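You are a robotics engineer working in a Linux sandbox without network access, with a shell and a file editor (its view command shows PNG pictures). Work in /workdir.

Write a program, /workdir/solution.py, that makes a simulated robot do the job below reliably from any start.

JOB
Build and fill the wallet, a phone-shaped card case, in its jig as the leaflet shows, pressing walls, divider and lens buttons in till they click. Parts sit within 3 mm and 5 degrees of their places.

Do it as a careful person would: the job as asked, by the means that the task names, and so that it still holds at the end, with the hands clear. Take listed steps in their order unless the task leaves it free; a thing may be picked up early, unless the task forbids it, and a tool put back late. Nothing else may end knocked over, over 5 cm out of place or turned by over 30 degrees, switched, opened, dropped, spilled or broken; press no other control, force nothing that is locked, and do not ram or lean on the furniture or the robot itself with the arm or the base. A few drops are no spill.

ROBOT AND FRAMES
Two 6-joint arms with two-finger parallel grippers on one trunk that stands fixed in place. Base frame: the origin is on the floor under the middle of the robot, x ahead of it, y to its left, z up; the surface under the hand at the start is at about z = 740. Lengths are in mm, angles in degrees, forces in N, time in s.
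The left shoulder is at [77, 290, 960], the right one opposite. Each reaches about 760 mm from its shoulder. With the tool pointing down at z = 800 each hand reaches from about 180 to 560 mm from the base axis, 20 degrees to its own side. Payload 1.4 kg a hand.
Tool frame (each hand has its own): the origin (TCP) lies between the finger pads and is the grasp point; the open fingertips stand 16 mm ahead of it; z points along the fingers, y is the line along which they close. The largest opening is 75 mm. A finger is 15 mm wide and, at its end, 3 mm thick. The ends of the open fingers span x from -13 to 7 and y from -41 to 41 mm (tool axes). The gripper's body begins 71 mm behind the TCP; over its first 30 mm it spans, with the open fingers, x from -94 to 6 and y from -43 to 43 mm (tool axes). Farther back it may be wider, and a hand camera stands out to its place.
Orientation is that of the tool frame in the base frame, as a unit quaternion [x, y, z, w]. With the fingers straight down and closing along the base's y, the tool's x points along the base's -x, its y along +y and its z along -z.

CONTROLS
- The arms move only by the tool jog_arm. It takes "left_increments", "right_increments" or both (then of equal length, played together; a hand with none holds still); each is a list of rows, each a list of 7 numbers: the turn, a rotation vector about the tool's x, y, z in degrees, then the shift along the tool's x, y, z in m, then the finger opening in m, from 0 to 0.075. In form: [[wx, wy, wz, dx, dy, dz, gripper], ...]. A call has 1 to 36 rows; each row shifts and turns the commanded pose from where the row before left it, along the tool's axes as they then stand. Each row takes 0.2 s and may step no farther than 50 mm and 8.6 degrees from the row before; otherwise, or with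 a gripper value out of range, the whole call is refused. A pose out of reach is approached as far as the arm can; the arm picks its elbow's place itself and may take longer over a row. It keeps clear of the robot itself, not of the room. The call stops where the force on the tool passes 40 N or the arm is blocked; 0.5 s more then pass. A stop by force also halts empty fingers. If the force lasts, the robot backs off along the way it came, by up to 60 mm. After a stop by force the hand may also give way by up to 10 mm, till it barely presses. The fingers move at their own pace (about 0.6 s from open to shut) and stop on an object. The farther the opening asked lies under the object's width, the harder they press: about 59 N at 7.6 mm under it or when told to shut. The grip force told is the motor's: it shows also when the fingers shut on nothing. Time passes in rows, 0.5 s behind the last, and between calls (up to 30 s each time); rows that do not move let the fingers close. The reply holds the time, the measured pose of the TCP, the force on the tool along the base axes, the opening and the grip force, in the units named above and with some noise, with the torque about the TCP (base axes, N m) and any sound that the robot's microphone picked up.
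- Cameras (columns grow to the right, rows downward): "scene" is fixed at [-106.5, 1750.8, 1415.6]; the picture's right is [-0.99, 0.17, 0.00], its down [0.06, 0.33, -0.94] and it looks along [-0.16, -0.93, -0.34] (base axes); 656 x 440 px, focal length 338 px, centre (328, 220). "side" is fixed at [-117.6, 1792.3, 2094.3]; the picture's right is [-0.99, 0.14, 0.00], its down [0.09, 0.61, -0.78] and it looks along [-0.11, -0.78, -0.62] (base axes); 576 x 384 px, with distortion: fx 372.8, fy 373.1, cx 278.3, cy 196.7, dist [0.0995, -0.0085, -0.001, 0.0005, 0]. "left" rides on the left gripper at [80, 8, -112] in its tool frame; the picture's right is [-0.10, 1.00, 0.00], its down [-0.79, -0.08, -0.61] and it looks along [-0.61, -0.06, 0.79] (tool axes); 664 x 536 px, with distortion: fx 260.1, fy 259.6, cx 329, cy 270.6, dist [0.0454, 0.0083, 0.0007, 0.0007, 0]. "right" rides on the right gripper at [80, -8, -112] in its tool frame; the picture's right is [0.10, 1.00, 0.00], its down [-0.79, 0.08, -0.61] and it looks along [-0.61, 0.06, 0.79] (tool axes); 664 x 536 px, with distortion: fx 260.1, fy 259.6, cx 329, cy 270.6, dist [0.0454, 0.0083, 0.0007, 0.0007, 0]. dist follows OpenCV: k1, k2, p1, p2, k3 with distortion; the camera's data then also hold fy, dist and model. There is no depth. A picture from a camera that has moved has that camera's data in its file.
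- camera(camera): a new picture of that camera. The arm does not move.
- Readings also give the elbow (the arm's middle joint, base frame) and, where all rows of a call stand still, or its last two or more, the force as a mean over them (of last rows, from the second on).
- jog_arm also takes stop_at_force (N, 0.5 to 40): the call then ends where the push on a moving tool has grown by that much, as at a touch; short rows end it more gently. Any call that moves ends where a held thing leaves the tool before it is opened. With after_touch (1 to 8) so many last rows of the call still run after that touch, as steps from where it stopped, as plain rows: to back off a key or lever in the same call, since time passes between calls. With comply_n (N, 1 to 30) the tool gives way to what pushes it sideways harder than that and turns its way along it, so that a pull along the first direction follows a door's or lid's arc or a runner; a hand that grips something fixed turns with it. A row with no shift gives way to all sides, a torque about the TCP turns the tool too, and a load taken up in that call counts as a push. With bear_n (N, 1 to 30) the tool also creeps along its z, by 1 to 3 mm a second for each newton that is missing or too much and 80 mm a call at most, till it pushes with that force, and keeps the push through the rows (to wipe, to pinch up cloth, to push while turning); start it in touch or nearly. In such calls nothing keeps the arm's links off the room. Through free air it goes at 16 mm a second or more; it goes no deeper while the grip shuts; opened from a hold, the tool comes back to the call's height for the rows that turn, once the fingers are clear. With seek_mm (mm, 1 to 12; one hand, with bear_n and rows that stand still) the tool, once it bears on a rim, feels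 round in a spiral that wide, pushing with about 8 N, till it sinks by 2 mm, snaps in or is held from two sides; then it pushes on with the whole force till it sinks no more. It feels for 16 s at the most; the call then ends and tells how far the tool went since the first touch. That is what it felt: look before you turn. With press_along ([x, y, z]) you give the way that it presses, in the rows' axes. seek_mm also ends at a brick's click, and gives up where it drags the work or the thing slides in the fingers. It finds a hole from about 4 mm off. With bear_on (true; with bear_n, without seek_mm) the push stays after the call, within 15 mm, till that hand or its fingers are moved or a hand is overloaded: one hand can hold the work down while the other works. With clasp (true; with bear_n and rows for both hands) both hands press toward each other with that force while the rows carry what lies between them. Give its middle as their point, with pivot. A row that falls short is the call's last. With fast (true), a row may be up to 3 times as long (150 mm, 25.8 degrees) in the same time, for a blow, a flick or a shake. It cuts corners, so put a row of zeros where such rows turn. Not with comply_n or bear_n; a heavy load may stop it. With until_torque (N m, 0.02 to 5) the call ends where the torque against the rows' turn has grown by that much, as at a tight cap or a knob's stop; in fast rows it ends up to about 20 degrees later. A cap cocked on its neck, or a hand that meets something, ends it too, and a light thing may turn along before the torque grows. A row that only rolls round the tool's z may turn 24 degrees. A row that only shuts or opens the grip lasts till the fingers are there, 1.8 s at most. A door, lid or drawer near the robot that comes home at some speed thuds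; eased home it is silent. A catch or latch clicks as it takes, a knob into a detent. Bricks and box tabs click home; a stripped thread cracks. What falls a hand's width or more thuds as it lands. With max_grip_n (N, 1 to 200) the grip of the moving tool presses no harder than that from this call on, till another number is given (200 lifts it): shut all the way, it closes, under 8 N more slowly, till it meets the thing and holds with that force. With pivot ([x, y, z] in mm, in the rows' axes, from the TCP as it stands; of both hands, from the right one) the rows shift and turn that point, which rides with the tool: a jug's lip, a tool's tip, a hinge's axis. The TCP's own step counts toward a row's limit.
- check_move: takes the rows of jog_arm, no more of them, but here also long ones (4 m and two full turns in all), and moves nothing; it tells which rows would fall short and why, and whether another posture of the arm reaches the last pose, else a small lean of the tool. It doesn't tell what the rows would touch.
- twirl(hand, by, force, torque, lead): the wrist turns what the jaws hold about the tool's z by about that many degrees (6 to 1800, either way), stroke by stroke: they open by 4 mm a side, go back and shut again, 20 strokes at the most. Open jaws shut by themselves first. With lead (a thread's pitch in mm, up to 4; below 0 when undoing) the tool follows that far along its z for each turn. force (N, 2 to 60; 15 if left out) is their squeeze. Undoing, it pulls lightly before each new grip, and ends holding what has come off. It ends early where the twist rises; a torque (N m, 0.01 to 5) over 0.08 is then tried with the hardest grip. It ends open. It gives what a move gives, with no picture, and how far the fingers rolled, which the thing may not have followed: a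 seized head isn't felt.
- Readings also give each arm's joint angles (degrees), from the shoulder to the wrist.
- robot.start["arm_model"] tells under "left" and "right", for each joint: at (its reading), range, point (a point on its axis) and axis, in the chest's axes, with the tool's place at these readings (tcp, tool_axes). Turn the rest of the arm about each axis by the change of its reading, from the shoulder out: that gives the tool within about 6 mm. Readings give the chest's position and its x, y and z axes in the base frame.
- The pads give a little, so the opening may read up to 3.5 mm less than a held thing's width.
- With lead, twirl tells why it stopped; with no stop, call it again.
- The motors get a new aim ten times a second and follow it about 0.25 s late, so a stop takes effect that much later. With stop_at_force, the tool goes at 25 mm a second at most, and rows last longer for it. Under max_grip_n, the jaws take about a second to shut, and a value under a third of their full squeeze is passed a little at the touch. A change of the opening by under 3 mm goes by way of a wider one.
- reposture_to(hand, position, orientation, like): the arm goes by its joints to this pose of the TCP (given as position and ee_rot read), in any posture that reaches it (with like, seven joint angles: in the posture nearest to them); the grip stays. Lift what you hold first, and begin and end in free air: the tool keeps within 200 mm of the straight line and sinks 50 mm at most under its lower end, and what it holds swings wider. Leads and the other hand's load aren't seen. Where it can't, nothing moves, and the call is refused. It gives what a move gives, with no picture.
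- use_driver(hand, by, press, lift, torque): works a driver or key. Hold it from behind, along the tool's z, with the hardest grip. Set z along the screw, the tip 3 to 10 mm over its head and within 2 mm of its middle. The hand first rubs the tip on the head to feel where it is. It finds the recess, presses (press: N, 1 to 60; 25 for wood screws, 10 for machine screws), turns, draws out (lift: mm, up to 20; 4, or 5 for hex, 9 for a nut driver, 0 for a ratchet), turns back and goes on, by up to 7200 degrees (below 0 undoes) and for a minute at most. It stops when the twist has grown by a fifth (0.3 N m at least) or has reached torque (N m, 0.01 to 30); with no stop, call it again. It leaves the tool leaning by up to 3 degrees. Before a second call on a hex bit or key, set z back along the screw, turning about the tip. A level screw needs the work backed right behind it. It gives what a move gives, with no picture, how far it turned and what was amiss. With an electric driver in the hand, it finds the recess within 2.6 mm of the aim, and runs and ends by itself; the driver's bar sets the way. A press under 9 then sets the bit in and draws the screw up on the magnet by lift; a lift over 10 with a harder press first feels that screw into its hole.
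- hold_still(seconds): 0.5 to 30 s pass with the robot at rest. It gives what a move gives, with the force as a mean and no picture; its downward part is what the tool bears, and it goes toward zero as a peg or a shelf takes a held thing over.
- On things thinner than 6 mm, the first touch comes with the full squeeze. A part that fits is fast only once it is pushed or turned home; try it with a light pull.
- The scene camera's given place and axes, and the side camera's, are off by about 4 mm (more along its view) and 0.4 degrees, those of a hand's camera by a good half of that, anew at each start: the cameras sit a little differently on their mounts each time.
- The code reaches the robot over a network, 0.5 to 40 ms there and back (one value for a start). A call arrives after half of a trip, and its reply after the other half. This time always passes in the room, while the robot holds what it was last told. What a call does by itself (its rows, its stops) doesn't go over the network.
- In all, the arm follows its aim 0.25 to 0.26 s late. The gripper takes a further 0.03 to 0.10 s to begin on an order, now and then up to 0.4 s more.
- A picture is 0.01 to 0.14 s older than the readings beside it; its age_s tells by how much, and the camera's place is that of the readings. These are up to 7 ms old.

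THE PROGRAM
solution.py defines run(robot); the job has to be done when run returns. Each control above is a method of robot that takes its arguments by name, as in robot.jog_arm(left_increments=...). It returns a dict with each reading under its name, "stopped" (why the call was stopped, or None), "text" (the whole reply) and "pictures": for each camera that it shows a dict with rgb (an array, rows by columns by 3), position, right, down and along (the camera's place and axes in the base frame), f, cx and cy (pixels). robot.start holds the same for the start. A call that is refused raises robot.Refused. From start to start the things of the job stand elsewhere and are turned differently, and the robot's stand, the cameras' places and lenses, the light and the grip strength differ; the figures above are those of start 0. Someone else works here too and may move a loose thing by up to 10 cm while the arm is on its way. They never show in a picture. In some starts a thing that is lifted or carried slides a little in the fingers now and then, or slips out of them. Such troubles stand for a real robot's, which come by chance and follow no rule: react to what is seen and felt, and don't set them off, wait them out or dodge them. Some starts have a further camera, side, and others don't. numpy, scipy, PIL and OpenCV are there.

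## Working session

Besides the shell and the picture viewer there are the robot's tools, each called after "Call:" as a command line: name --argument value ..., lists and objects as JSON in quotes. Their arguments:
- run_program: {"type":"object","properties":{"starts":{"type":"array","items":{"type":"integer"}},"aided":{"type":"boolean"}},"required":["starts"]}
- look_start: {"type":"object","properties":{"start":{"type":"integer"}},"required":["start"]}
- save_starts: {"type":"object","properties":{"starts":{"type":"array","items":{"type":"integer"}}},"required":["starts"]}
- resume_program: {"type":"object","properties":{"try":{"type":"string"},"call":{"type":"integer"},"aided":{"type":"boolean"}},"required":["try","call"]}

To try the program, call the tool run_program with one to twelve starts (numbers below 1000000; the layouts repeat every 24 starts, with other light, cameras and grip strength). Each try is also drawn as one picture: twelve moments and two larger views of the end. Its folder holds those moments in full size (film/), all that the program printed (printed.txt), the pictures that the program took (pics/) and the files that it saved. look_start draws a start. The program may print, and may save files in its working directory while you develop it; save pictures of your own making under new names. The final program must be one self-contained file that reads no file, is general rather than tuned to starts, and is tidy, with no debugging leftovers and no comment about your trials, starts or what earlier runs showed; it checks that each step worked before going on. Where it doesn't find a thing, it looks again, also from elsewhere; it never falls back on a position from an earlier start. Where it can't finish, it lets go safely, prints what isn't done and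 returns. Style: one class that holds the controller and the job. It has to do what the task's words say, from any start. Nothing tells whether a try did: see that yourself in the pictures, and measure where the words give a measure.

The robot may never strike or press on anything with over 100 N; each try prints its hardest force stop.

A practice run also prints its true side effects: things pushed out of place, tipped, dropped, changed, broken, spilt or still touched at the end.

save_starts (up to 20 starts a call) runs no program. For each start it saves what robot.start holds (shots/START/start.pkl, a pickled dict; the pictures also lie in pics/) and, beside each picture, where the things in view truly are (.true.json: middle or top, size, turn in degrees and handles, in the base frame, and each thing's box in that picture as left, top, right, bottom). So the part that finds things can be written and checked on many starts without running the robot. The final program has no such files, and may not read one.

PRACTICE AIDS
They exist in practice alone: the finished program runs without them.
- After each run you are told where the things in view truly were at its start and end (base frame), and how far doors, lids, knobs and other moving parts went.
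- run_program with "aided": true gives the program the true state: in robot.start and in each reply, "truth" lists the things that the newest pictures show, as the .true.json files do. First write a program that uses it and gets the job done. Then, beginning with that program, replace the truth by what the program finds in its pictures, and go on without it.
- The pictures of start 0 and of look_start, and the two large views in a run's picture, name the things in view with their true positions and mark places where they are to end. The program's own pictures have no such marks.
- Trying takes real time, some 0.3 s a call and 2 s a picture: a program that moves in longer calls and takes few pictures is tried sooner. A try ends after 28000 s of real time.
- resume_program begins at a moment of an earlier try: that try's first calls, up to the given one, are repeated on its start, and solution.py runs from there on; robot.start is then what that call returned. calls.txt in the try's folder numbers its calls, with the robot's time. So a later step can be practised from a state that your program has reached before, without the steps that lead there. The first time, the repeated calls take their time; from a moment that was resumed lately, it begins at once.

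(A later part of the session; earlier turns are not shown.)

```bash
cd /workdir && cat src/d_arm.py src/d_grasp.py
```

```text
# ---------------------------------------------------------------- an arm

DOWN, TIP = turn(y=180), shift(3, 0, 12)
JOINT_RANGE = np.array([(-100, 100), (-88, 118), (-88, 85), (-178, -2), (-88, 88), (-118, 118)], float)
FRICTION = np.array([.2, .75, .3, .15, .25, .22])    # how far a joint trails its aim, in degrees
SCATTER = np.array([.07, .13, .15, .14, .09, .1])    # how surely it stops, in degrees
SPRING = np.radians([80, 80, 80, 10, 10, 10])        # N m for each degree that it is held back

# What may be wrong with an arm's readings, as standard deviations: for each joint its zero, its sag, its
# backlash and what changes from place to place; and where the shoulder sits.
ARM_DOUBT = np.r_[[1.6] * 6, .5, 1, 1, 1, .7, .4, [.1] * 6, [.25] * 6, [2] * 3]
PLAY = slice(18, 24)


def arm_frames(side, q):
    """The shoulder, the elbow, the wrist's two joints and the tool (base frame); side is 1 on the left, else -1."""
    shoulder = frame((60, 300 * side, 960), rot((0, 0, q[0]))) @ frame((20, 0, 0), rot((0, q[1], 0)))
    elbow = shoulder @ frame((0, 0, 264), rot((0, q[2], 0)))
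    pitch = elbow @ frame((245, 0, 60), rot((0, q[3], 0)))
    wrist = pitch @ frame((0, 0, -74), rot((q[4], 0, 0)) @ rot((0, 0, q[5])))
    return shoulder, elbow, pitch, wrist, wrist @ frame((-44, 0, -166.3), DOWN[:3, :3])


def arm_jacobian(side, q, point):
    """How a point of the tool's frame shifts and the tool turns for a degree of each joint (base frame)."""
    shoulder, elbow, pitch, wrist, tool = arm_frames(side, q)
    axes = np.array([(0, 0, 1), shoulder[:3, 1], elbow[:3, 1], pitch[:3, 1], pitch[:3, 0], wrist[:3, 2]])
    pivots = np.array([(60, 300 * side, 960), shoulder[:3, 3], elbow[:3, 3], pitch[:3, 3], wrist[:3, 3], wrist[:3, 3]])
    return np.c_[np.radians(np.cross(axes, apply(tool, point) - pivots)), axes].T


def read_joints(side, angles, position):
    """The joint readings in this file's signs, refined by the finer reading of the tool's place."""
    q = (np.delete(np.array(angles, float), 2) - (0, 0, 90, 90, 90, 0)) * (-side, 1, 1, 1, side, side)
    J = arm_jacobian(side, q, (0, 0, 0))[:3]
    return q + J.T @ np.linalg.solve(J @ J.T + 3 * np.eye(3), position - arm_frames(side, q)[-1][:3, 3])


def arm_joints(side, T):
    """The joint angles for a tool pose in the base frame; beyond reach the elbow's angle leaves its range."""
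    x, y, z = apply(T, (-44, 0, -166.3)) - (60, 300 * side, 960)
    yaw = np.degrees(np.arctan2(y, x))
    M = rot((0, 0, -yaw)) @ T[:3, :3] @ DOWN[:3, :3]
    pitch = np.arctan2(M[0, 2], M[2, 2])
    out, up, forearm = np.hypot(x, y) - 20 + 74 * np.sin(pitch), z + 74 * np.cos(pitch), np.hypot(245, 60)
    reach = (out * out + up * up - 264 ** 2 - forearm ** 2) / (2 * 264 * forearm)
    bend = np.arccos(np.clip(reach, -1, 1))
    shoulder = np.arctan2(out, up) - np.arctan2(forearm * np.sin(bend), 264 + forearm * np.cos(bend))
    elbow = bend - np.arctan2(245, 60) - 10 * max(reach - 1, 0)
    return np.r_[yaw, np.degrees((shoulder, elbow, pitch - shoulder - elbow, -np.arcsin(np.clip(M[1, 2], -1, 1)),
                                  np.arctan2(M[1, 0], M[1, 1])))]


def joint_room(q):
    """Degrees to the nearest joint limit; the straight elbow counts as one."""
    return min((q - JOINT_RANGE[:, 0]).min(), (JOINT_RANGE[:, 1] - q).min(), (q[2] + 76) / 4)


def joint_error(errors, q, pull):
    """How far the joints truly are from their readings q; pull is the way that each was last drawn."""
    upper, fore, hand, across = np.sin(np.radians((q[1], q[1] + q[2] + 76, -q[1:4].sum(), q[4])))
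    load = (q[0] / 60, upper + .7 * fore + .25 * hand - 1.2, fore + .35 * hand - .8, hand, across, q[5] / 90)
    return errors[:6] + errors[6:12] * load + errors[12:18] * pull + errors[PLAY]


# A finger as two hulls in the tool's frame, y counted outward from its pad.
FINGER = (((7, 0, 15), (7, 2.3, 15), (-2, 0, 15), (-12, 0, 5), (6, 7.5, -6), (6, 1, -6), (-20, 0, -4)),
          ((6, 7.5, -6), (5, 27, -40), (5, 28, -50), (5, 27, -62), (5, 4, -62), (-46, 0, -43), (-20, 0, -4), (6, 1, -6)))


def finger_edges(gap):
    """Points on the outline of both fingertips, the way that each edge runs, and which finger it is on."""
    points = [(7 - s, 2.45 + 4.85 * s, 14.8 - 22 * s) for s in np.linspace(.1, .85, 14)] + [(7, y, 14.8) for y in (.6, 1, 1.3)]
    along = [(-1, 4.85, -22)] * 14 + [(0, 1, 0)] * 3
    side = np.repeat((1, -1), len(points))
    mirror = np.c_[np.ones(len(side)), side, np.ones(len(side))]
    return (np.tile(points, (2, 1)) + (0, gap / 2, 0)) * mirror, unit(np.tile(along, (2, 1)) * mirror) * side[:, None], side


def fit_mount(mount, shots):
    """Corrects a camera's place on its hand from (view, gap) pairs of the fingers before something bright."""
    tip, d = np.array((7., 0, 16)), np.zeros(7)
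    belief = np.diag(np.array((3, 3, 3, .3, .3, .3, .4)) ** -2.)
    for reach in (8, 6, 4, 2.5, 1.5, 1.2, 1.2):
        weight, pull, fits = belief.copy(), -belief @ d, []
        for view, gap in shots:
            points, along, side = finger_edges(gap + 2 * d[6])
            points = (points - tip) @ rot(d[3:6]).T + tip + d[:3]
            step = np.full((len(side), 3), 80.)
            miss, strength, moves = match_edges(Record(**{**vars(view), 'pose': mount}), points, along, step, reach)
            J = np.c_[moves, np.radians(np.cross(points - tip, moves)), moves[:, 1] * side]
            w = 2 * np.clip(strength / 25, 0, 1) ** 2 * np.clip(1 - (miss / reach / 1.5) ** 2, 0, 1) ** 2
            weight, pull = weight + J.T @ (J * w[:, None]), pull + J.T @ (w * miss)
            fits += list((strength > 15) & (np.abs(miss) < .5))
        d += np.linalg.solve(weight, pull)
    return inv(frame(tip + d[:3], rot(d[3:6])) @ frame(-tip)) @ mount, np.mean(fits)


def finger_points():
    heights = np.array((16, 14, 12, 9, 6, 2, -3, -10, -20, -32, -45, -60))
    backs = np.interp(heights, (-43, -10, 6, 16), (-46, -25, -12, -1.5))
    outers = np.interp(heights, (-40, -6, 16), (27, 7.3, 2.5))
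    return np.array([(x, y, z) for z, back, outer in zip(heights, backs, outers)
                     for x in np.linspace(back, 7, 5 if z > 10 else 7) for y in (0, outer)])


FINGER_POINTS = finger_points()
BODY_POINTS = np.array([*itertools.product((-94, -60, -25, 8), (-48, -24, 0, 24, 48), (-70, -100)),
                        *itertools.product((-80, -8), (-35, 35), (-135, -190)),
                        *itertools.product((40, 65, 98), (-30, 0, 30), (-96, -135))], float)


def hand_points(gap):
    """Points all over a hand, in the tool's frame."""
    finger = FINGER_POINTS + (0, gap / 2, 0)
    return np.vstack([finger, finger * (1, -1, 1), BODY_POINTS])


def arm_spine(side, q):
    """Points along an arm's links (base frame) that have about 45 mm of arm round them."""
    shoulder, elbow, pitch, wrist, tool = arm_frames(side, q)
    return np.vstack([np.linspace(shoulder[:3, 3], elbow[:3, 3], 4), apply(elbow, np.linspace((30, 0, 60), (245, 0, 60), 5)),
                      apply(pitch, [(25, 0, -50)]), apply(tool, [(-44, 0, -166), (-44, 0, -115)])])


def meets_trunk(side, q):
    points = apply(arm_frames(side, q)[-1], hand_points(40))
    return ((points[:, 0] < 163) & (points[:, 2] < 853)).any() or q[1] < -30 or -side * q[0] > 80


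# ---------------------------------------------------------------- grasps

SAFE_Z = 795.
SEARCH = ((0, 0), (0, 0), (0, -1), (0, 0), (1.2, 0), (-1.2, 0), (0, 1), (2, 0), (-2, 0), (0, 0), (1, -1.5), (-1, 1.5))

# For each kind of part: the grip in N; how high over its seat it first meets the rim; the push that takes it in;
# how well it is lined up (mm along and across, degrees); and how well it must sit in the end (mm, degrees).
HANDLING = {kind: Record(grip=grip, lead=lead, push=push, aim=np.array(aim), fit=fit, clicks=kind in ('strip', 'end', 'lens'))
            for kind, grip, lead, push, aim, fit in (
                ('insert', 25, 2.6, 2.5, (.7, .7, .7), (1.8, 2.5)), ('pin', 15, 1.3, .7, (.55, .55, 1.5), (1.6, 3.5)),
                ('sim', 12, 1.3, .7, (.55, .55, 1.2), (1.6, 3)), ('strip', 50, 2.4, 3, (.8, .7, .5), (2.2, 3.5)),
                ('end', 50, 2.4, 3, (.8, .7, .8), (2.2, 3.5)), ('card', 15, 4.5, 0, (1.1, .9, 1), (2.3, 3.5)),
                ('cover', 45, 0, 1, (.9, .9, .6), (2, 2)), ('lens', 30, 4, 3, (.7, .7, 10), (2.2, 4.5)))}


def spins(part):
    """The turns that leave a part as it was."""
    return [turn(z=angle) for angle in range(0, 360, {'strip': 180, 'lens': 15}.get(part.kind, 360))]


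def pinches(part):
    """Where the fingertips may hold a part, as (grip, width, cost). The grip is a frame at the fingers' ends, with
    y along their closing and z back toward the hand."""
    under = -1 if part.on_stand else .1
    if part.kind == 'insert':
        found = [(shift(0, y, 3.3) @ turn(z=90), 36.1, abs(y) / 8) for y in (-16, -8, 0, 8)] + [(shift(-2, 0, 3.3), 58.1, .5)]
    elif part.kind == 'pin':
        found = [(shift(z=.3), 10, 0)]
    elif part.kind == 'sim':
        found = [(shift(z=under), 15, 0), (shift(0, .5, under) @ turn(z=90), 25, .5)]
    elif part.kind == 'card':
        found = [(shift(x, 0, under), 54, abs(x) / 8) for x in (-15, 0, 15)]
    elif part.kind == 'cover':
        found = [(shift(56, 0, 5) @ turn(z=90), 26, 0), (shift(56, 0, 5), 54, 1)]
    elif part.kind == 'lens':
        found = [(shift(z=2), 16.9, 0)]
    else:
        half, inner = part.shape.hi[0], 14.3 if 'grey' in part.name else WALL / 2
        found = [(shift(x, (inner - WALL / 2) / 2, z), inner + WALL / 2, (x / 14) ** 2 + z / 2)
                 for x in np.arange(-40, 41, 8) if abs(x) < half - 12 for z in (2.4, 4)]
        if part.kind == 'strip':
            top = part.shape.hi[2]
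            found += [(shift(x, 0, top / 2) @ turn(x=90) @ shift(z=.7 - WALL / 2), top, abs(x) / 30)
                      for x in ((-48, -14, 14, 48) if half > 50 else (-24, -18, 18, 24))]
    both_ways = part.kind not in ('strip', 'lens')
    return [(grip @ turn(z=flip), width, cost) for grip, width, cost in found
            for flip in (0, 180) if not flip or both_ways or abs(grip[2, 2]) < .5]


def leaning(tilt):
    """The tool's pose in a grip; tilt leans the hand toward its camera."""
    lift = 4 * (np.cos(np.radians(tilt)) + abs(np.sin(np.radians(tilt)))) if abs(tilt) < 50 else 2
    return shift(z=lift) @ turn(y=-tilt) @ DOWN @ inv(TIP)


def grasps(part):
    """All ways to hold a part; hold is its pose in the tool's frame."""
    tilts = np.arange(-90, 91, 7.5) if part.kind == 'lens' else np.arange(-37.5, 46, 7.5)
    return [Record(grip=grip, hand=leaning(tilt), hold=inv(grip @ leaning(tilt)), width=width, cost=cost)
            for grip, width, cost in pinches(part) for tilt in tilts]


def twists(part):
    """How far the fingers may be askew on a loose part, which then turns to fit them, and the cost of that."""
    turns = [(0, 0)]
    if part.kind in ('strip', 'end') and not part.done:
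        turns += [(-12, 0), (12, 0), (-24, 0), (24, 0), (0, -15), (0, 15), (-15, -15), (-15, 15), (15, -15), (15, 15)]
    return [(turn(x=roll) @ turn(z=yaw), (roll / 10) ** 2 + (yaw / 6) ** 2) for roll, yaw in turns]


def awkward(pose):
    """How unwelcome a tool pose's lean is."""
    tilt, roll = np.degrees(np.arcsin(np.clip((-pose[2, 0], pose[2, 1]), -1, 1)))
    return np.inf if pose[2, 2] > -.55 else (tilt / 20) ** 2 + (roll / 15) ** 2


def middle(part):
    return apply(part.pose, (part.shape.lo + part.shape.hi) / 2)


def misplaced(part, goal):
    """The nudge, in the goal's axes, from there to the part; a turn that leaves it as it was doesn't count."""
    d = min((offset(inv(goal) @ part.pose @ spin, np.eye(4)) for spin in spins(part)), key=lambda d: abs(d[5]))
    return d * (1, 1, 1, 1, 1, part.kind != 'lens')


def heights(points, things):
    """The height of the topmost surface at these places."""
    above = np.array((0, 0, 1e6))
    rays = unit(np.c_[points[:, :2], np.full(len(points), BOARD_Z)] - above)
    depth = np.full(len(rays), 1e7)
    for thing in things:
        cast(thing.shape, apply(inv(thing.pose), above), rays @ thing.pose[:3, :3], depth)
    return np.maximum(above[2] + depth * rays[:, 2], TABLE_Z)


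def resting(shape, pose, things, freedom=(.5, .5)):
    """The pose let down on the things below it; it may tip about its level x and y by freedom radians."""
    centre = (shape.lo + shape.hi) / 2
    for _ in range(2):
        points, mid = apply(pose, shape.points), apply(pose, centre)
        axes = rot((0, 0, np.degrees(np.arctan2(pose[1, 0], pose[0, 0]))))
        x, y, _ = ((points - mid) @ axes).T
        best = linprog((1, 0, 0), -np.c_[np.ones(len(x)), y, -x], points[:, 2] - heights(points, things),
                       bounds=[(None, None)] + [(-f / 2, f / 2) for f in freedom]).x
        pose = nudge(pose @ shift(*centre), np.r_[0, 0, best[0], axes @ np.degrees((*best[1:], 0))]) @ shift(*-centre)
    return pose


def apart(a, b):
    """The least distance between two sets of points."""
    return cdist(a, b).min()
```

```bash
cd /workdir && cat src/e_ctrl.py
```

```text
# ---------------------------------------------------------------- the controller

class WalletBuilder:
    """Two arms, what is known about them and the parts, and the job."""

    def __init__(self, robot):
        self.robot, self.clicks = robot, 0
        self.arms = [Record(name=name, side=side, own=slice(first, first + len(ARM_DOUBT)), q=None, pull=np.zeros(6),
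                            lag=np.zeros(6), opening=75., held=None, aim_known=False)
                     for name, side, first in (('left', 1, 3), ('right', -1, 3 + len(ARM_DOUBT)))]
        self.errors = np.r_[450, 0, -90, np.zeros(2 * len(ARM_DOUBT))]
        self.doubt = np.diag(np.r_[20, 20, 3, ARM_DOUBT, ARM_DOUBT] ** 2)
        self.note(robot.start)
        for arm in self.arms:
            arm.aim, read = arm.q, make_view(robot.start['pictures'][arm.name]).read
            arm.mount = arm.given_mount = inv(arm_frames(arm.side, arm.q)[-1]) @ read
        self.board, self.back = Record(shape=board_shape(), pose=np.eye(4)), Record(shape=back_shape(), pose=np.eye(4))
        self.parts, self.scenery = make_parts(), []

    # ------------------------------------------------------------ where the hands are

    def note(self, reply):
        """Takes over a reply's readings."""
        self.reply = reply
        self.clicks += any(line.startswith('heard') and ('snap' in line or 'click' in line)
                           for line in reply.get('text', '').splitlines())
        for arm in self.arms:
            self.note_joints(arm, read_joints(arm.side, reply[arm.name + '_joint angles'], reply[arm.name + '_position']))
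            arm.gap, arm.force = reply[arm.name + '_finger_gap'], np.array(reply[arm.name + '_force'], float)
        self.carry()

    def note_joints(self, arm, q):
        """The farther an arm has moved, the less is left of what was learnt about it on the spot."""
        if arm.q is not None:
            moved = np.maximum(np.abs(q - arm.q) - .1, 0)
            kept, k = np.exp(-(moved + moved.mean()) / 60), np.arange(len(self.errors))[arm.own][PLAY]
            self.errors[k] *= kept
            self.doubt[k] *= kept[:, None]
            self.doubt[:, k] *= kept
            self.doubt[k, k] += ARM_DOUBT[PLAY] ** 2 * (1 - kept ** 2)
        arm.q = q

    def carry(self):
        for arm in self.arms:
            if arm.held:
                arm.held.pose = self.tool(arm) @ arm.hold

    def other(self, arm):
        return self.arms[arm is self.arms[0]]

    def board_pose(self, errors=None):
        x, y, angle = (self.errors if errors is None else errors)[:3]
        return frame((x, y, 0), rot((0, 0, angle)))

    def tool(self, arm, q=None, errors=None):
        """Where the tool truly is at the joint readings q."""
        q, errors = arm.q if q is None else q, self.errors if errors is None else errors
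        own = errors[arm.own]
        return inv(self.board_pose(errors)) @ shift(*own[-3:]) @ arm_frames(arm.side, q + joint_error(own, q, arm.pull))[-1]

    def joints(self, arm, pose):
        """The joint readings at which the tool truly has this pose."""
        own = self.errors[arm.own]
        true = arm_joints(arm.side, shift(*-own[-3:]) @ self.board_pose() @ pose)
        return true - joint_error(own, true - joint_error(own, true, arm.pull), arm.pull)

    def jacobian(self, arm, point):
        return np.kron(np.eye(2), self.board_pose()[:3, :3].T) @ arm_jacobian(arm.side, arm.q, point)

    # ------------------------------------------------------------ looking

    def things(self, but=None):
        return [self.board, self.back] + [part for part in self.parts if part.pose is not None and part is not but]

    def picture(self, arm):
        view = make_view(self.robot.camera(camera=arm.name)['pictures'][arm.name])
        view.pose = self.tool(arm) @ arm.mount
        for hand in self.arms:
            hide_hand(view, inv(self.tool(hand)) @ view.pose, hand.gap, hand is arm)
        return view

    def look(self, arm):
        view = self.picture(arm)
        self.locate(arm, view)
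        return view

    def locate(self, arm, view):
        """Finds from the board's edges where the camera was, and learns from that how the joints err."""
        guess = self.tool(arm) @ arm.mount
        own = np.arange(len(self.errors))[arm.own]
        H = np.zeros((6, len(self.errors)))
        for k in (0, 1, 2, *own):
            H[:, k] = offset(self.tool(arm, errors=self.errors + .01 * np.eye(len(self.errors))[k]) @ arm.mount, guess) / .01
        upset = np.zeros(len(self.errors))
        upset[:3], upset[own[PLAY]] = (4, 4, 1), .5
        marks = [self.board, self.back] + [part for part in self.parts if part.landmark]
        best = None
        for doubt in (self.doubt, self.doubt + np.diag(upset ** 2)):
            spread = H @ doubt @ H.T + np.diag([.2 ** 2] * 3 + [.05 ** 2] * 3)
            found = search_camera(view, guess, spread, marks, self.things())
            if best is None or found.trust > best[0].trust + .1:
                best = found, doubt, spread
            if best[0].trust > .6:
                break
        found, doubt, spread = best
        view.pose, view.trust = guess, found.trust
        if found.trust > .4:
            gain = doubt @ H.T @ np.linalg.inv(spread)
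            self.errors = self.errors + gain @ offset(found.pose, guess)
            self.doubt = doubt - gain @ (spread - np.linalg.inv(found.weight)) @ gain.T
            self.errors += gain @ offset(found.pose, self.tool(arm) @ arm.mount)
            view.pose = found.pose
            self.carry()

    def find_board(self, arm):
        """Searches the whole table for the board."""
        view = self.picture(arm)
        found = self.board_pose() @ search_board(view, self.things())
        self.errors[:3] = *found[:2, 3], heading(found)
        self.doubt[:3], self.doubt[:, :3] = 0, 0
        self.doubt[:3, :3] = np.diag((25., 25, 4)) ** 2
        self.locate(arm, view)
        return view

    def calibrate(self, arm):
        """Finds the fingertips in the hand's camera, against the white back."""
        arm.opening = 60.
        self.rest(self.other(arm))
        self.travel(arm, shift(-12, -10, 805) @ turn(z=90) @ turn(y=-15) @ DOWN)
        shots = [(self.look(arm), arm.gap)]
        self.set_opening(arm, 10)
        shots.append((self.picture(arm), arm.gap))
        arm.mount, share = fit_mount(arm.given_mount, shots)
        self.locate(arm, shots[1][0])
        return share

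    def inspect(self, point, distance, arms=None, sights=((0, 0, 1),), unlike=()):
        """Looks at a point from about this far and from one of the directions sights, but unlike the views given."""
        options = []
        for arm, angle, tilt, aside in itertools.product(arms or self.arms, range(-30, 211, 30), range(-15, 61, 15), (-.5, 0, .5)):
            spot = apply(arm.mount, distance * unit(np.array((aside, -.42, 1))))
            pose = shift(*point) @ turn(z=angle) @ turn(y=-tilt) @ DOWN @ shift(*-spot)
            sight = unit((pose @ arm.mount)[:3, 3] - point)
            cost = 12 * (1 - (np.array(sights) @ sight).max()) + abs(aside) + np.abs(self.joints(arm, pose) - arm.q).max() / 100
            cost += sum(6 * max(0, 1 - norm(sight - unit(view.pose[:3, 3] - point)) / .6) for view in unlike)
            options.append((cost + self.strain(arm, pose), arm, pose))
        for cost, arm, pose in sorted(options, key=lambda option: option[0]):
            points, other = apply(pose, self.body(arm, 10)), self.other(arm)
            if cost == np.inf or points[:, 2].min() < 782 or self.room(points, self.scenery) < 15:
                continue
            if other.held and min(self.arms_apart(arm, q) for q in self.route(arm, pose)[::-2]) < 30:
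                continue
            if not other.held:
                self.rest(other)
            arm.opening = 10.
            self.travel(arm, pose)
            return self.look(arm)
        return self.inspect(point, distance * 1.2, arms, sights, unlike) if distance < 450 else None

    def refit(self, part, views, belief, reaches=(5, 3.5, 2.5, 1.8, 1.3, 1.2)):
        """Fits a part to the views about its known pose."""
        return fit_shape(part.shape, part.pose, views, self.things(part), reaches, belief)

    # ------------------------------------------------------------ moving

    def jog(self, arm, aims, **options):
        """Sends the arm's aim through these joint angles, a row or more for each. False where it was stopped."""
        rows, last = [], arm_frames(arm.side, arm.aim)[-1]
        for aim in aims:
            arm.aim = np.clip(aim, *JOINT_RANGE.T)
            pose = arm_frames(arm.side, arm.aim)[-1]
            step, last = inv(last) @ pose, pose
            spin, n = rotvec(step), int(max(norm(step[:3, 3]) / 45, norm(rotvec(step)) / 8)) + 1
            rows += [[*spin / n, *step[:3, 3] @ rot(spin * i / n) / n / 1000, arm.opening / 1000] for i in range(n)]
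        for first in range(0, len(rows), 36):
            self.note(self.robot.jog_arm(**{arm.name + '_increments': np.array(rows[first:first + 36]).tolist()}, **options))
            if self.reply['stopped'] or 'short by' in self.reply['text']:
                arm.aim, arm.pull, arm.aim_known = arm.q, np.zeros(6), False
                return False
        return True

    def drive(self, arm, path):
        """Moves through joint readings in free air, leading each joint by the friction that holds it back."""
        q, aims = arm.q, [arm.aim]
        for goal in path:
            moves = np.abs(goal - q) > .1
            q, arm.pull = np.where(moves, goal, q), np.where(moves, np.sign(goal - q), arm.pull)
            aims.append(np.where(moves, q + arm.pull * FRICTION + arm.lag, aims[-1]))
        return self.jog(arm, aims[1:] + aims[-1:])

    def line(self, arm, start, end, step):
        """Joint readings along a straight line, step mm apart."""
        d = offset(end, start)
        n = int(max(norm(d[:3]), 5 * norm(d[3:])) / step) + 1
        return [self.joints(arm, nudge(start, d * (i + 1) / n)) for i in range(n)]

    def glide(self, arm, pose, step=8.):
        return self.drive(arm, self.line(arm, self.tool(arm), pose, step))

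    def route(self, arm, pose):
        """Joint readings for the way to a pose: up, over everything, and down."""
        start, goal, points = self.tool(arm), self.joints(arm, pose), self.body(arm)
        n = int(max(np.abs(goal - arm.q).max() / 7.5, norm(pose[:3, 3] - start[:3, 3]) / 40)) + 1
        over = [self.tool(arm, arm.q + (goal - arm.q) * i / n) for i in range(n + 1)]
        over = [shift(z=max(0, SAFE_Z - apply(T, points)[:, 2].min())) @ T for T in over]
        path = [self.joints(arm, T) for T in over]
        for i, T in enumerate(over[1:-1], 1):
            while meets_trunk(arm.side, path[i]) and T[2, 3] < 900:
                T = shift(z=15) @ T
                path[i] = self.joints(arm, T)
        return self.line(arm, start, over[0], 15) + path + path[-1:] + self.line(arm, over[-1], pose, 15)

    def travel(self, arm, pose):
        if not arm.aim_known:
            self.fix_aim(arm)
        return self.drive(arm, self.route(arm, pose))

    def fix_aim(self, arm):
        """Steps are told from the last aim, which a stop leaves unknown; a move to a given pose sets it again."""
        low = apply(self.tool(arm), self.body(arm))[:, 2].min()
        if low < SAFE_Z:
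            self.glide(arm, shift(z=SAFE_Z - low) @ self.tool(arm))
        pose = arm_frames(arm.side, arm.q)[-1]
        try:
            aim, arm.aim_known = arm.q, True
            self.note(self.robot.reposture_to(hand=arm.name, position=pose[:3, 3].tolist(),
                                              orientation=Rotation.from_matrix(pose[:3, :3]).as_quat().tolist(),
                                              like=list(self.reply[arm.name + '_joint angles'])))
            arm.aim = aim
        except self.robot.Refused:
            arm.aim_known = False

    def rest(self, arm):
        pose = inv(self.board_pose()) @ shift(250, 340 * arm.side, 960) @ DOWN
        if not near(self.tool(arm), pose, 40, 20):
            self.travel(arm, pose)

    def rock(self, arm, pose, point):
        """Goes exactly to a pose nearby. The joints stick and slip, so they are rocked to rest, in the way that
        moves this point of the tool least."""
        signs = np.array(list(itertools.product((-1, 1), repeat=6)))
        sway = signs * (.3 * FRICTION + .25) @ self.jacobian(arm, point).T * (1, 1, 2, 1, 1, 1)
        swing, arm.pull = signs[norm(sway).argmin()] * (FRICTION + .25), np.zeros(6)
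        goal = self.joints(arm, pose)
        rocking = [swing * size * (-1) ** (i // 2) for i, size in enumerate(np.linspace(1.4, .5, 8))]
        if self.jog(arm, [goal + arm.lag + d for d in rocking + [0]]):
            arm.lag = np.clip(arm.lag + .3 * np.clip(goal - arm.q, -.6, .6), -1.5, 1.5)

    def converge(self, arm, miss, pose, point, tries):
        """Rocks toward pose() till a picture confirms that miss() is under 1; it asks a little less with each try."""
        for attempt in range(tries):
            if miss() < 1 + attempt / tries / 2:
                self.look(arm)
                if miss() < 1 + attempt / tries / 2:
                    return True
            self.rock(arm, pose(), point)
        self.look(arm)
        return miss() < 2

    def settle(self, arm, pose, within, tries=10):
        """Brings the fingertips to a pose, within so many mm along the board's axes and degrees about them."""
        return self.converge(arm, lambda: np.abs(offset(self.tool(arm) @ TIP, pose @ TIP) / within).max(),
                             lambda: pose, TIP[:3, 3], tries)

    def set_opening(self, arm, opening, **options):
        arm.opening = float(np.clip(opening, 0, 75))
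        return self.jog(arm, [arm.aim], **options)

    def push(self, arm, newtons, point):
        """What to add to the aim for a point of the tool to press straight down with this force."""
        return -np.degrees(self.jacobian(arm, point)[2]) * newtons / 1000 / SPRING

    # ------------------------------------------------------------ keeping clear

    def body(self, arm, gap=None):
        """Points on the hand and on what it holds, in the tool's frame."""
        points = hand_points(arm.gap if gap is None else gap)
        return points if arm.held is None else np.vstack([points, apply(arm.hold, arm.held.shape.points[::6])])

    def room(self, points, things):
        """How far these points stay from the table and from these things."""
        return min([points[:, 2].min() - TABLE_Z, 15.]
                   + [clearance(thing.shape, apply(inv(thing.pose), points)).min() for thing in things])

    def arms_apart(self, arm, q):
        """How far an arm at the joint readings q stays from the other one."""
        other, to_board = self.other(arm), inv(self.board_pose())
        hands = apply(self.tool(arm, q), hand_points(10)), apply(self.tool(other), self.body(other))
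        links = apply(to_board, arm_spine(arm.side, q)), apply(to_board, arm_spine(other.side, other.q))
        return min(apart(*hands), apart(hands[0], links[1]) - 45, apart(links[0], hands[1]) - 45, apart(*links) - 90)

    def strain(self, arm, pose):
        """How unwelcome a tool pose is to the arm; infinite where it can't get there or 25 mm above."""
        low = self.joints(arm, pose)
        if joint_room(low) < 2.5:
            return np.inf
        room = min(joint_room(low), joint_room(self.joints(arm, shift(z=25) @ pose)))
        return np.inf if room < 2.5 or meets_trunk(arm.side, low) else 30 / room
```

```bash
cd /workdir && cat src/f_plan.py src/g_job.py
```

```text
    # ------------------------------------------------------------ choosing how to take a part

    def loose(self, but):
        return [part for part in self.things(but)[2:] if not (part.on_stand or part.done)]

    def crowding(self, part, pose, width, spares, swept=None):
        """What it costs that the hand comes down to this pose, the best opening for it, and the loose parts that are
        in the way of the hand or of the points swept."""
        loose, best = self.loose(part), (np.inf, width + spares[-1], [])
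        fixed = [thing for thing in self.things(part) + self.scenery if not any(thing is other for other in loose)]
        for spare in spares:
            points = apply(pose, hand_points(min(width + spare, 75)))
            fingers, body = points[:-len(BODY_POINTS)], points[-len(BODY_POINTS):]
            fingers = np.vstack([fingers, fingers + (0, 0, 3), fingers + (0, 0, 8)])
            room = min(self.room(fingers, fixed), self.room(body, fixed) - 8)
            if room > -.4:
                fingers = fingers if swept is None else np.vstack([fingers, swept])
                blockers = [other for other in loose
                            if clearance(other.shape, apply(inv(other.pose), np.vstack([fingers, body])), 3).min() < 2.5]
                cost = 4 * max(0, 1 - room / 2) ** 2 + 12 * len(blockers) + (spares[0] - spare) / 4
                best = min(best, (cost, min(width + spare, 75), blockers), key=lambda choice: choice[0])
        return best

    def swept(self, part, pose):
        """Points in the space that a part needs to rise from a pose."""
        points = apply(pose, part.shape.points)
        inner = (points + points.mean(0)) / 2
        return np.vstack([p + (0, 0, z) for p in (points, inner, (points + inner) / 2) for z in (3, 7, 12)])

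    def takings(self, part, arm, grasp):
        """The poses in which the arm could take the part with this grasp, cheapest first."""
        found = []
        for spin, (twist, cost) in itertools.product(spins(part), twists(part)):
            pose = part.pose @ spin @ grasp.grip @ twist @ grasp.hand
            cost += awkward(pose)
            if cost < 6 + min([c for c, _ in found], default=20):
                found.append((cost + self.strain(arm, pose), pose))
        return sorted([f for f in found if f[0] < np.inf], key=lambda f: f[0])[:4]

    def puttings(self, part, arm, grasp, goals):
        """The goals at which the arm could put the part with this grasp, cheapest first."""
        found = []
        for goal in (goal @ spin for goal in goals for spin in spins(part)):
            cost = awkward(goal @ inv(grasp.hold))
            if cost < np.inf:
                found.append((cost + self.strain(arm, goal @ inv(grasp.hold)), goal))
        return sorted([f for f in found if f[0] < np.inf], key=lambda f: f[0])[:4]

    def best_taking(self, part, grasp, takings):
        best = Record(cost=np.inf)
        for cost, pose in takings:
            if cost < best.cost:
                more, opening, blockers = self.crowding(part, pose, grasp.width, (13, 7), self.swept(part, part.pose))
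                if cost + more < best.cost:
                    best = Record(cost=cost + more, pose=pose, opening=opening, blockers=blockers)
        return best

    def best_putting(self, part, grasp, puttings):
        best, handling = Record(cost=np.inf), HANDLING[part.kind]
        for cost, goal in puttings:
            if cost < best.cost:
                drop = handling.lead + 1.2 if part.kind in ('pin', 'sim', 'card') else 0
                more, opening, blockers = self.crowding(part, shift(z=drop) @ goal @ inv(grasp.hold), grasp.width,
                                                        (9, 5, 2.6), self.swept(part, goal))
                if cost + more < best.cost:
                    best = Record(cost=cost + more, goal=goal, opening=opening, blockers=blockers)
        return best

    def plan(self, part, goals):
        """The best way for one arm to take a part and put it at one of the goals."""
        options = []
        for arm, grasp in itertools.product(self.arms, grasps(part)):
            puttings = self.puttings(part, arm, grasp, goals)
            takings = puttings and self.takings(part, arm, grasp)
            if takings:
                options.append((grasp.cost + takings[0][0] + puttings[0][0], arm, grasp, takings, puttings))
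        best = Record(cost=np.inf)
        for least, arm, grasp, takings, puttings in sorted(options, key=lambda option: option[0])[:80]:
            if least < best.cost:
                take, put = self.best_taking(part, grasp, takings), self.best_putting(part, grasp, puttings)
                if grasp.cost + take.cost + put.cost < best.cost:
                    best = Record(cost=grasp.cost + take.cost + put.cost, arm=arm, grasp=grasp, take=take, put=put, second=None)
        return best

    def meeting(self, arm, first, second):
        """The cost and the pose of the part at which an arm can best pass it from its grasp to the other arm's."""
        hands = [inv(grasp.hold) for grasp in (first, second)]
        giver, taker = (apply(hand, hand_points(grasp.width + 14)) for hand, grasp in zip(hands, (first, second)))
        n = len(BODY_POINTS)
        if apart(giver, taker) < 9 or min(apart(giver[-n:], taker), apart(giver, taker[-n:])) < 24:
            return np.inf, None
        up, across = -unit(hands[0][:3, 2] + hands[1][:3, 2]), unit(hands[1][:3, 2] - hands[0][:3, 2]) * arm.side
        level = frame(R=np.array([np.cross(across, up), across, up])) @ shift(*-(hands[0] @ TIP)[:3, 3])
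        options = []
        for x, angle, tilt in itertools.product((350, 420), (-40, -20, 0, 20, 40), (-20, 0, 20)):
            pose = inv(self.board_pose()) @ shift(x, 0, 830) @ turn(y=-tilt) @ turn(z=angle) @ level
            options.append((self.strain(arm, pose @ hands[0]) + self.strain(self.other(arm), pose @ hands[1])
                            + (angle / 40) ** 2 + (tilt / 20) ** 2, pose))
        return min(options, key=lambda option: option[0])

    def plan_hand_over(self, part, goals):
        """The best way for one arm to take a part and for the other to take it over and put it at one of the goals."""
        best = Record(cost=np.inf)
        for arm in self.arms if part.kind == 'strip' else ():
            lists = []
            for hand, choose, poses in ((arm, self.best_taking, self.takings), (self.other(arm), self.best_putting, self.puttings)):
                found = [(g, poses(part, hand, g, *[goals] * (hand is not arm))) for g in grasps(part)]
                found = sorted([(g, p) for g, p in found if p], key=lambda f: f[0].cost + f[1][0][0])[:30]
                lists.append([(g, choose(part, g, p)) for g, p in found])
            pairs = [(first.cost + take.cost + second.cost + put.cost + 6, first, take, second, put)
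                     for (first, take), (second, put) in itertools.product(*lists)]
            for cost, first, take, second, put in sorted(pairs, key=lambda pair: pair[0]):
                if cost + 1 >= best.cost:
                    break
                for spin in spins(part):
                    turned = Record(**{**vars(second), 'grip': spin @ second.grip, 'hold': second.hold @ inv(spin)})
                    more, pose = self.meeting(arm, first, turned)
                    if cost + more < best.cost:
                        best = Record(cost=cost + more, arm=arm, grasp=first, take=take, second=turned, meeting=pose,
                                      put=Record(**{**vars(put), 'goal': put.goal @ inv(spin)}))
        return best

    def plan_to_seat(self, part):
        way = self.plan(part, [part.seat])
        return way if way.cost < 25 else min(way, self.plan_hand_over(part, [part.seat]), key=lambda w: w.cost)

    def spots(self, part):
        """Free, level places near both arms where a part could be set down, some for each way that it may be turned."""
        pitch, grid = 3., level_grid((-330, 330), (-240, 130), 3., BOARD_Z)
        ground = heights(grid.reshape(-1, 3), self.things(part) + self.scenery).reshape(grid.shape[:2]).astype(np.float32)
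        base = apply(self.board_pose(), grid)
        level = (cv2.morphologyEx(ground, cv2.MORPH_GRADIENT, np.ones((3, 3))) < .5) & (ground < BOARD_Z + .5)
        level &= (base[..., 0] > 215) & ((np.abs(grid[..., 0]) > 100) | (np.abs(grid[..., 1]) > 55))
        free = cv2.distanceTransform(np.pad(level, 1).astype(np.uint8), cv2.DIST_L2, 3)[1:-1, 1:-1] * pitch
        order = np.argsort(norm(base[..., :2] - (370, 0)).ravel() - 4 * np.minimum(free, 25).ravel())
        order = order[free.ravel()[order] > 8][::3]
        attitudes = [np.eye(4), turn(x=90)] if part.kind in ('strip', 'lens') and lean(part.pose) > 50 else [np.eye(4)]
        found = []
        for attitude, angle in itertools.product(attitudes, range(0, 360, 30)):
            pose, taken = turn(z=angle) @ attitude @ shift(*-(part.shape.lo + part.shape.hi) / 2), []
            outline = apply(pose, part.shape.points[::3])[:, :2]
            for place in grid.reshape(-1, 3)[order]:
                i, j = np.clip(((outline + place[:2] - grid[0, 0, :2]) / pitch).round().astype(int), 0, (219, 123)).T
                if free[j, i].min() > 8 and all(norm(place - other) > 90 for other in taken):
                    taken.append(place)
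                    found.append(resting(part.shape, shift(*place) @ pose, [self.board], (.5 * (part.kind == 'end'), 0)))
                if len(taken) == 2:
                    break
        return found

    def plan_parking(self, part):
        """The best way to set a part down elsewhere so that it can go on to its seat from there."""
        spots, here, best = self.spots(part), (part.pose, part.on_stand), Record(cost=np.inf)
        for _ in range(10):
            way = self.plan(part, spots)
            if way.cost >= best.cost:
                break
            spots = [spot for spot in spots if not any(near(spot @ spin, way.put.goal, 60, 10) for spin in spins(part))]
            part.pose, part.on_stand = way.put.goal, False
            onward = self.plan_to_seat(part).cost
            part.pose, part.on_stand = here
            way.cost += min(onward, 60)
            best = min(best, way, key=lambda w: w.cost)
            if onward < 25:
                break
        return best

    # ------------------------------------------------------------ taking and putting

    def holding(self, arm, width):
        return width - 4 < arm.gap < width + 4 and arm.gap > 1.2

    def close_on(self, arm, part, grasp):
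        """Shuts the fingers on a part. They centre and square it; the rest of its pose stays as it was."""
        d = offset(inv(self.tool(arm)) @ part.pose @ grasp.grip, grasp.hold @ grasp.grip)
        self.set_opening(arm, 0, max_grip_n=HANDLING[part.kind].grip)
        part.landmark = part.on_stand = False
        part.views = []
        if not self.holding(arm, grasp.width):
            return False
        arm.held, arm.grasp = part, grasp
        arm.hold = nudge(grasp.hold @ grasp.grip, d * (1, 0, 1, 0, 1, 0)) @ inv(grasp.grip)
        return True

    def respin(self, part, grasp, pose):
        """Of a part's equal poses, takes the one that this grasp at this tool pose means."""
        part.pose = min((part.pose @ spin for spin in spins(part)), key=lambda T: norm(offset(T, pose @ grasp.hold)[3:]))

    def take(self, part, way):
        """Picks a part up. False where it isn't where it was seen or the fingers miss it."""
        arm, grasp = way.arm, way.grasp
        self.respin(part, grasp, way.take.pose)
        relative, arm.opening = inv(part.pose) @ way.take.pose, way.take.opening
        self.rest(self.other(arm))
        if not self.travel(arm, shift(z=16) @ way.take.pose):
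            return False
        part.landmark = False
        if not self.confirm(part, self.look(arm)):
            return False
        part.landmark, pose = True, part.pose @ relative
        across = (way.take.opening - grasp.width) / 5
        within = np.r_[np.abs(pose[:2, :2]) @ (1.5, across), .5 if part.kind in ('pin', 'sim', 'card') else .8, 2, 2, 2]
        self.glide(arm, shift(z=2) @ pose, 5)
        self.look(arm)
        if self.settle(arm, pose, within) and self.close_on(arm, part, grasp):
            self.glide(arm, shift(z=22) @ self.tool(arm), 5)
            return self.measure(arm)
        part.landmark = False
        self.let_go(arm, way.take.opening)
        return False

    def let_go(self, arm, opening):
        """Opens the fingers and rises."""
        part, arm.held = arm.held, None
        self.set_opening(arm, max(opening, arm.gap + 3.1))
        if part and part.kind == 'card':
            self.set_opening(arm, opening - 10)
        self.glide(arm, shift(z=25) @ self.tool(arm), 5)

    def measure(self, arm, watched=False):
        """Finds how the part lies in the fingers, if watched with the other hand's camera too. False if it is gone."""
        part, views = arm.held, []
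        if watched and self.holding(arm, arm.grasp.width):
            sideways = self.tool(arm)[:3, 1]
            sights = [unit(sideways * side + (0, 0, .9)) for side in (-1, 1)]
            views = [self.inspect(middle(part), 230, [self.other(arm)], sights)]
        views = [view for view in views if view and view.trust > .4] + [self.look(arm)]
        axes, fit = frame(R=self.tool(arm)[:3, :3]), None
        for mm, degrees, reaches in (((1.5, .4, 1.5 if len(views) > 1 else .4), (.7, 3 if len(views) > 1 else .7, .7), (4, 3, 2, 1.5, 1.2, 1.2)),
                                     ((5, .6, 3), (1, 8, 1), (12, 9, 6, 4, 3, 2, 1.5, 1.2, 1.2))):
            found = self.refit(part, views, stiffness(axes, mm, degrees), reaches)
            fit = found if fit is None or found.share > fit.share + .1 else fit
            if fit.share > .6:
                break
        if not self.holding(arm, arm.grasp.width):
            arm.held, part.pose = None, None
            return False
        if fit.share > .45:
            part.pose, arm.hold = fit.pose, inv(self.tool(arm)) @ fit.pose
        return True

    def hand_over(self, way):
        """Passes the held part to the other hand. Gives the arm that holds it in the end, if any."""
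        giver, taker, grasp = way.arm, self.other(way.arm), way.second
        part, taker.opening = giver.held, grasp.width + 14
        self.travel(giver, way.meeting @ inv(giver.hold))
        if not self.measure(giver):
            return None
        self.travel(taker, part.pose @ inv(grasp.hold) @ shift(z=-70))
        for back in (30, 0):
            views = [self.look(giver), self.look(taker)]
            fit = self.refit(part, views, stiffness(frame(R=self.tool(giver)[:3, :3]), (2, .7, 2), (1, 3, 1)))
            if fit.share < .45 or not self.holding(giver, giver.grasp.width):
                self.rest(taker)
                return giver
            part.pose, giver.hold = fit.pose, inv(self.tool(giver)) @ fit.pose
            self.glide(taker, part.pose @ inv(grasp.hold) @ shift(z=-back), 6)
        self.look(taker)
        self.settle(taker, part.pose @ inv(grasp.hold), np.array((1.2, 1.2, 1.2, 2, 2, 2)))
        giver.held = None
        if not self.close_on(taker, part, grasp):
            giver.held, taker.opening = part, grasp.width + 14
            giver, taker = taker, giver
        self.set_opening(giver, giver.gap + 14)
        self.glide(giver, self.tool(giver) @ shift(z=-60))
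        self.rest(giver)
        return taker

    def descent(self, arm):
        """How the held part moves for each mm that the shoulder alone lifts it, and the joint angles for that mm."""
        d = self.jacobian(arm, arm.hold[:3, 3])[:, 1]
        return d / d[2], np.eye(6)[1] / d[2]

    def landing(self, arm, goal):
        """How far the held part would be off a goal (in its axes) if the shoulder alone lowered it to that height."""
        pose = nudge(arm.held.pose, self.descent(arm)[0] * (goal[2, 3] - arm.held.pose[2, 3]))
        return offset(inv(goal) @ pose, np.eye(4))

    def land(self, arm, goal, within, newtons):
        """Lines the held part up over a goal, lowers it there and presses. With only the shoulder moving, the other
        joints stay stuck and the part keeps its course. Gives the aim that lifts it again."""
        part, point = arm.held, arm.hold[:3, 3]
        within = np.r_[within[:2], 1, 1.5, 1.5, within[2]]
        self.converge(arm, lambda: np.abs(self.landing(arm, goal) / within).max() + 9 * (part.pose[2, 3] > goal[2, 3] + 8),
                      lambda: nudge(goal, 4 * self.descent(arm)[0]) @ inv(arm.hold), point, 12)
        above, height, lift = arm.aim, part.pose[2, 3] - goal[2, 3], self.descent(arm)[1]
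        start = above - np.sign(lift) * FRICTION
        low, press = start - height * lift, self.push(arm, newtons, point)
        self.jog(arm, [start, start - height / 2 * lift, low, low + press / 2, low + press])
        return above + np.sign(lift) * (FRICTION + .3)

    def unload(self, arm):
        self.jog(arm, [arm.q + arm.lag] * 2)

    def fingers_below(self, arm):
        """How far the fingers would reach below the held part's underside."""
        return max(0, -apply(inv(arm.hold), hand_points(arm.gap))[:, 2].min())

    def put(self, arm, put):
        """Puts the held part in its seat. False where it doesn't go in; it is then still held, unless it was lost."""
        part, goal, handling, clicks = arm.held, put.goal, HANDLING[arm.held.kind], self.clicks
        self.travel(arm, shift(z=handling.lead + 12) @ goal @ inv(arm.hold))
        for attempt in range(len(SEARCH)):
            if attempt % 3 == 0 and not self.measure(arm, part.kind in ('strip', 'end')):
                return False
            dropped = part.kind in ('pin', 'sim', 'card')
            lead = handling.lead + (self.fingers_below(arm) if dropped and handling.push else 0)
            aside = SEARCH[attempt] if handling.clicks or part.kind == 'insert' else (0, 0)
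            above = self.land(arm, goal @ shift(*aside, lead), handling.aim, handling.push)
            self.look(arm)
            miss = misplaced(part, goal)
            if handling.clicks:
                if self.clicks > clicks or (np.abs(miss[:2]).max() < 1.2 and miss[2] < lead - .4):
                    self.jog(arm, [arm.aim + self.push(arm, newtons, arm.hold[:3, 3]) for newtons in (2, 4, 6, 6)])
                good = self.clicks > clicks
            elif part.kind == 'insert':
                good = np.abs(miss[:2]).max() < 2 and miss[2] < lead - 1
            else:
                good = (np.abs(miss[[0, 1, 5]]) < (1 + attempt / 12) * handling.aim).all()
            if good:
                if not dropped:
                    self.unload(arm)
                self.let_go(arm, put.opening)
                part.pose = goal
                return True
            self.jog(arm, [above] * 2)
        self.glide(arm, shift(z=15) @ self.tool(arm))
        return False

    def set_down(self, arm, put):
        """Sets the held part down on a free spot."""
        part = arm.held
        self.travel(arm, shift(z=14) @ put.goal @ inv(arm.hold))
        if self.measure(arm):
            self.land(arm, put.goal, (3, 3, 5), 1)
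            self.unload(arm)
            self.let_go(arm, put.opening)
            part.pose = put.goal

    # ------------------------------------------------------------ the job

    def confirm(self, part, view):
        """Checks in a new view that a part is where it was, and refines that."""
        fit = self.refit(part, [view], stiffness(part.pose, (2, 2, .2 if part.on_stand else 1), (.3, .3, 3) if part.on_stand else 2))
        if fit.share < .5:
            part.pose, part.on_stand, part.views = None, False, []
            return False
        part.pose = fit.pose
        return True

    def identify(self, part, place, angles, views):
        """The best fit of a part near a place, over the ways that it may lie when turned by one of the angles."""
        centre, others, fits = (part.shape.lo + part.shape.hi) / 2, self.things(part), []
        rolls = {'strip': (0, -30, 30, -90, 90), 'lens': (0, 45, 90)}.get(part.kind, (0,))
        for (i, angle), roll in itertools.product(enumerate(angles), rolls):
            if roll or not i or part.kind != 'lens':
                pose = shift(*place[:2], 760) @ turn(z=angle) @ turn(x=roll) @ shift(*-centre)
                pose = resting(part.shape, pose, others, (.5, 0) if part.kind == 'end' else (0, .4))
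                fits.append(fit_shape(part.shape, pose, views, others, (6, 4, 3, 2, 1.5, 1.2, 1.2),
                                      stiffness(pose, (4, 4, 3), (10, 5, 5))))
        return max(fits, key=lambda fit: fit.share * fit.count ** .25)

    def examine(self, part):
        """Makes sure of a loose part's pose from two sides, close up."""
        if part.pose is None and not self.search(part):
            return False
        if part.on_stand or part.views:
            return True
        views = [self.inspect(middle(part), 180)]
        views = [view for view in views + [self.inspect(middle(part), 180, unlike=views)] if view]
        angle = np.degrees(np.arctan2(part.pose[1, 0], part.pose[0, 0]))
        fit = self.identify(part, middle(part), range(0, 360, 45) if part.kind == 'lens' else (angle,), views)
        part.pose, part.views = (fit.pose, views) if fit.share > .5 else (None, [])
        return part.pose is not None

    def seated(self, part, arm):
        """Checks by sight that a part sits in its seat."""
        views = [self.look(arm)]
        fit = self.refit(part, views, stiffness(part.pose, (2, 2, .7), 3))
        mm, degrees = HANDLING[part.kind].fit
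        part.pose = fit.pose
        miss = misplaced(part, part.seat)
        part.done = fit.share > .5 and norm(miss[:3]) < mm and norm(miss[3:]) < degrees
        return part.done

    def park(self, part):
        if self.examine(part):
            way = self.plan_parking(part)
            if way.cost < np.inf and self.take(part, way):
                self.set_down(way.arm, way.put)

    def install(self, part):
        for attempt in range(6):
            if not self.examine(part):
                continue
            way = self.plan_to_seat(part)
            if way.cost == np.inf:
                self.park(part)
            elif way.take.blockers + way.put.blockers:
                self.park((way.take.blockers + way.put.blockers)[0])
            elif self.take(part, way):
                arm = self.hand_over(way) if way.second else way.arm
                if arm and self.put(arm, way.put):
                    if self.seated(part, arm):
                        return True
                return False
        return False
```

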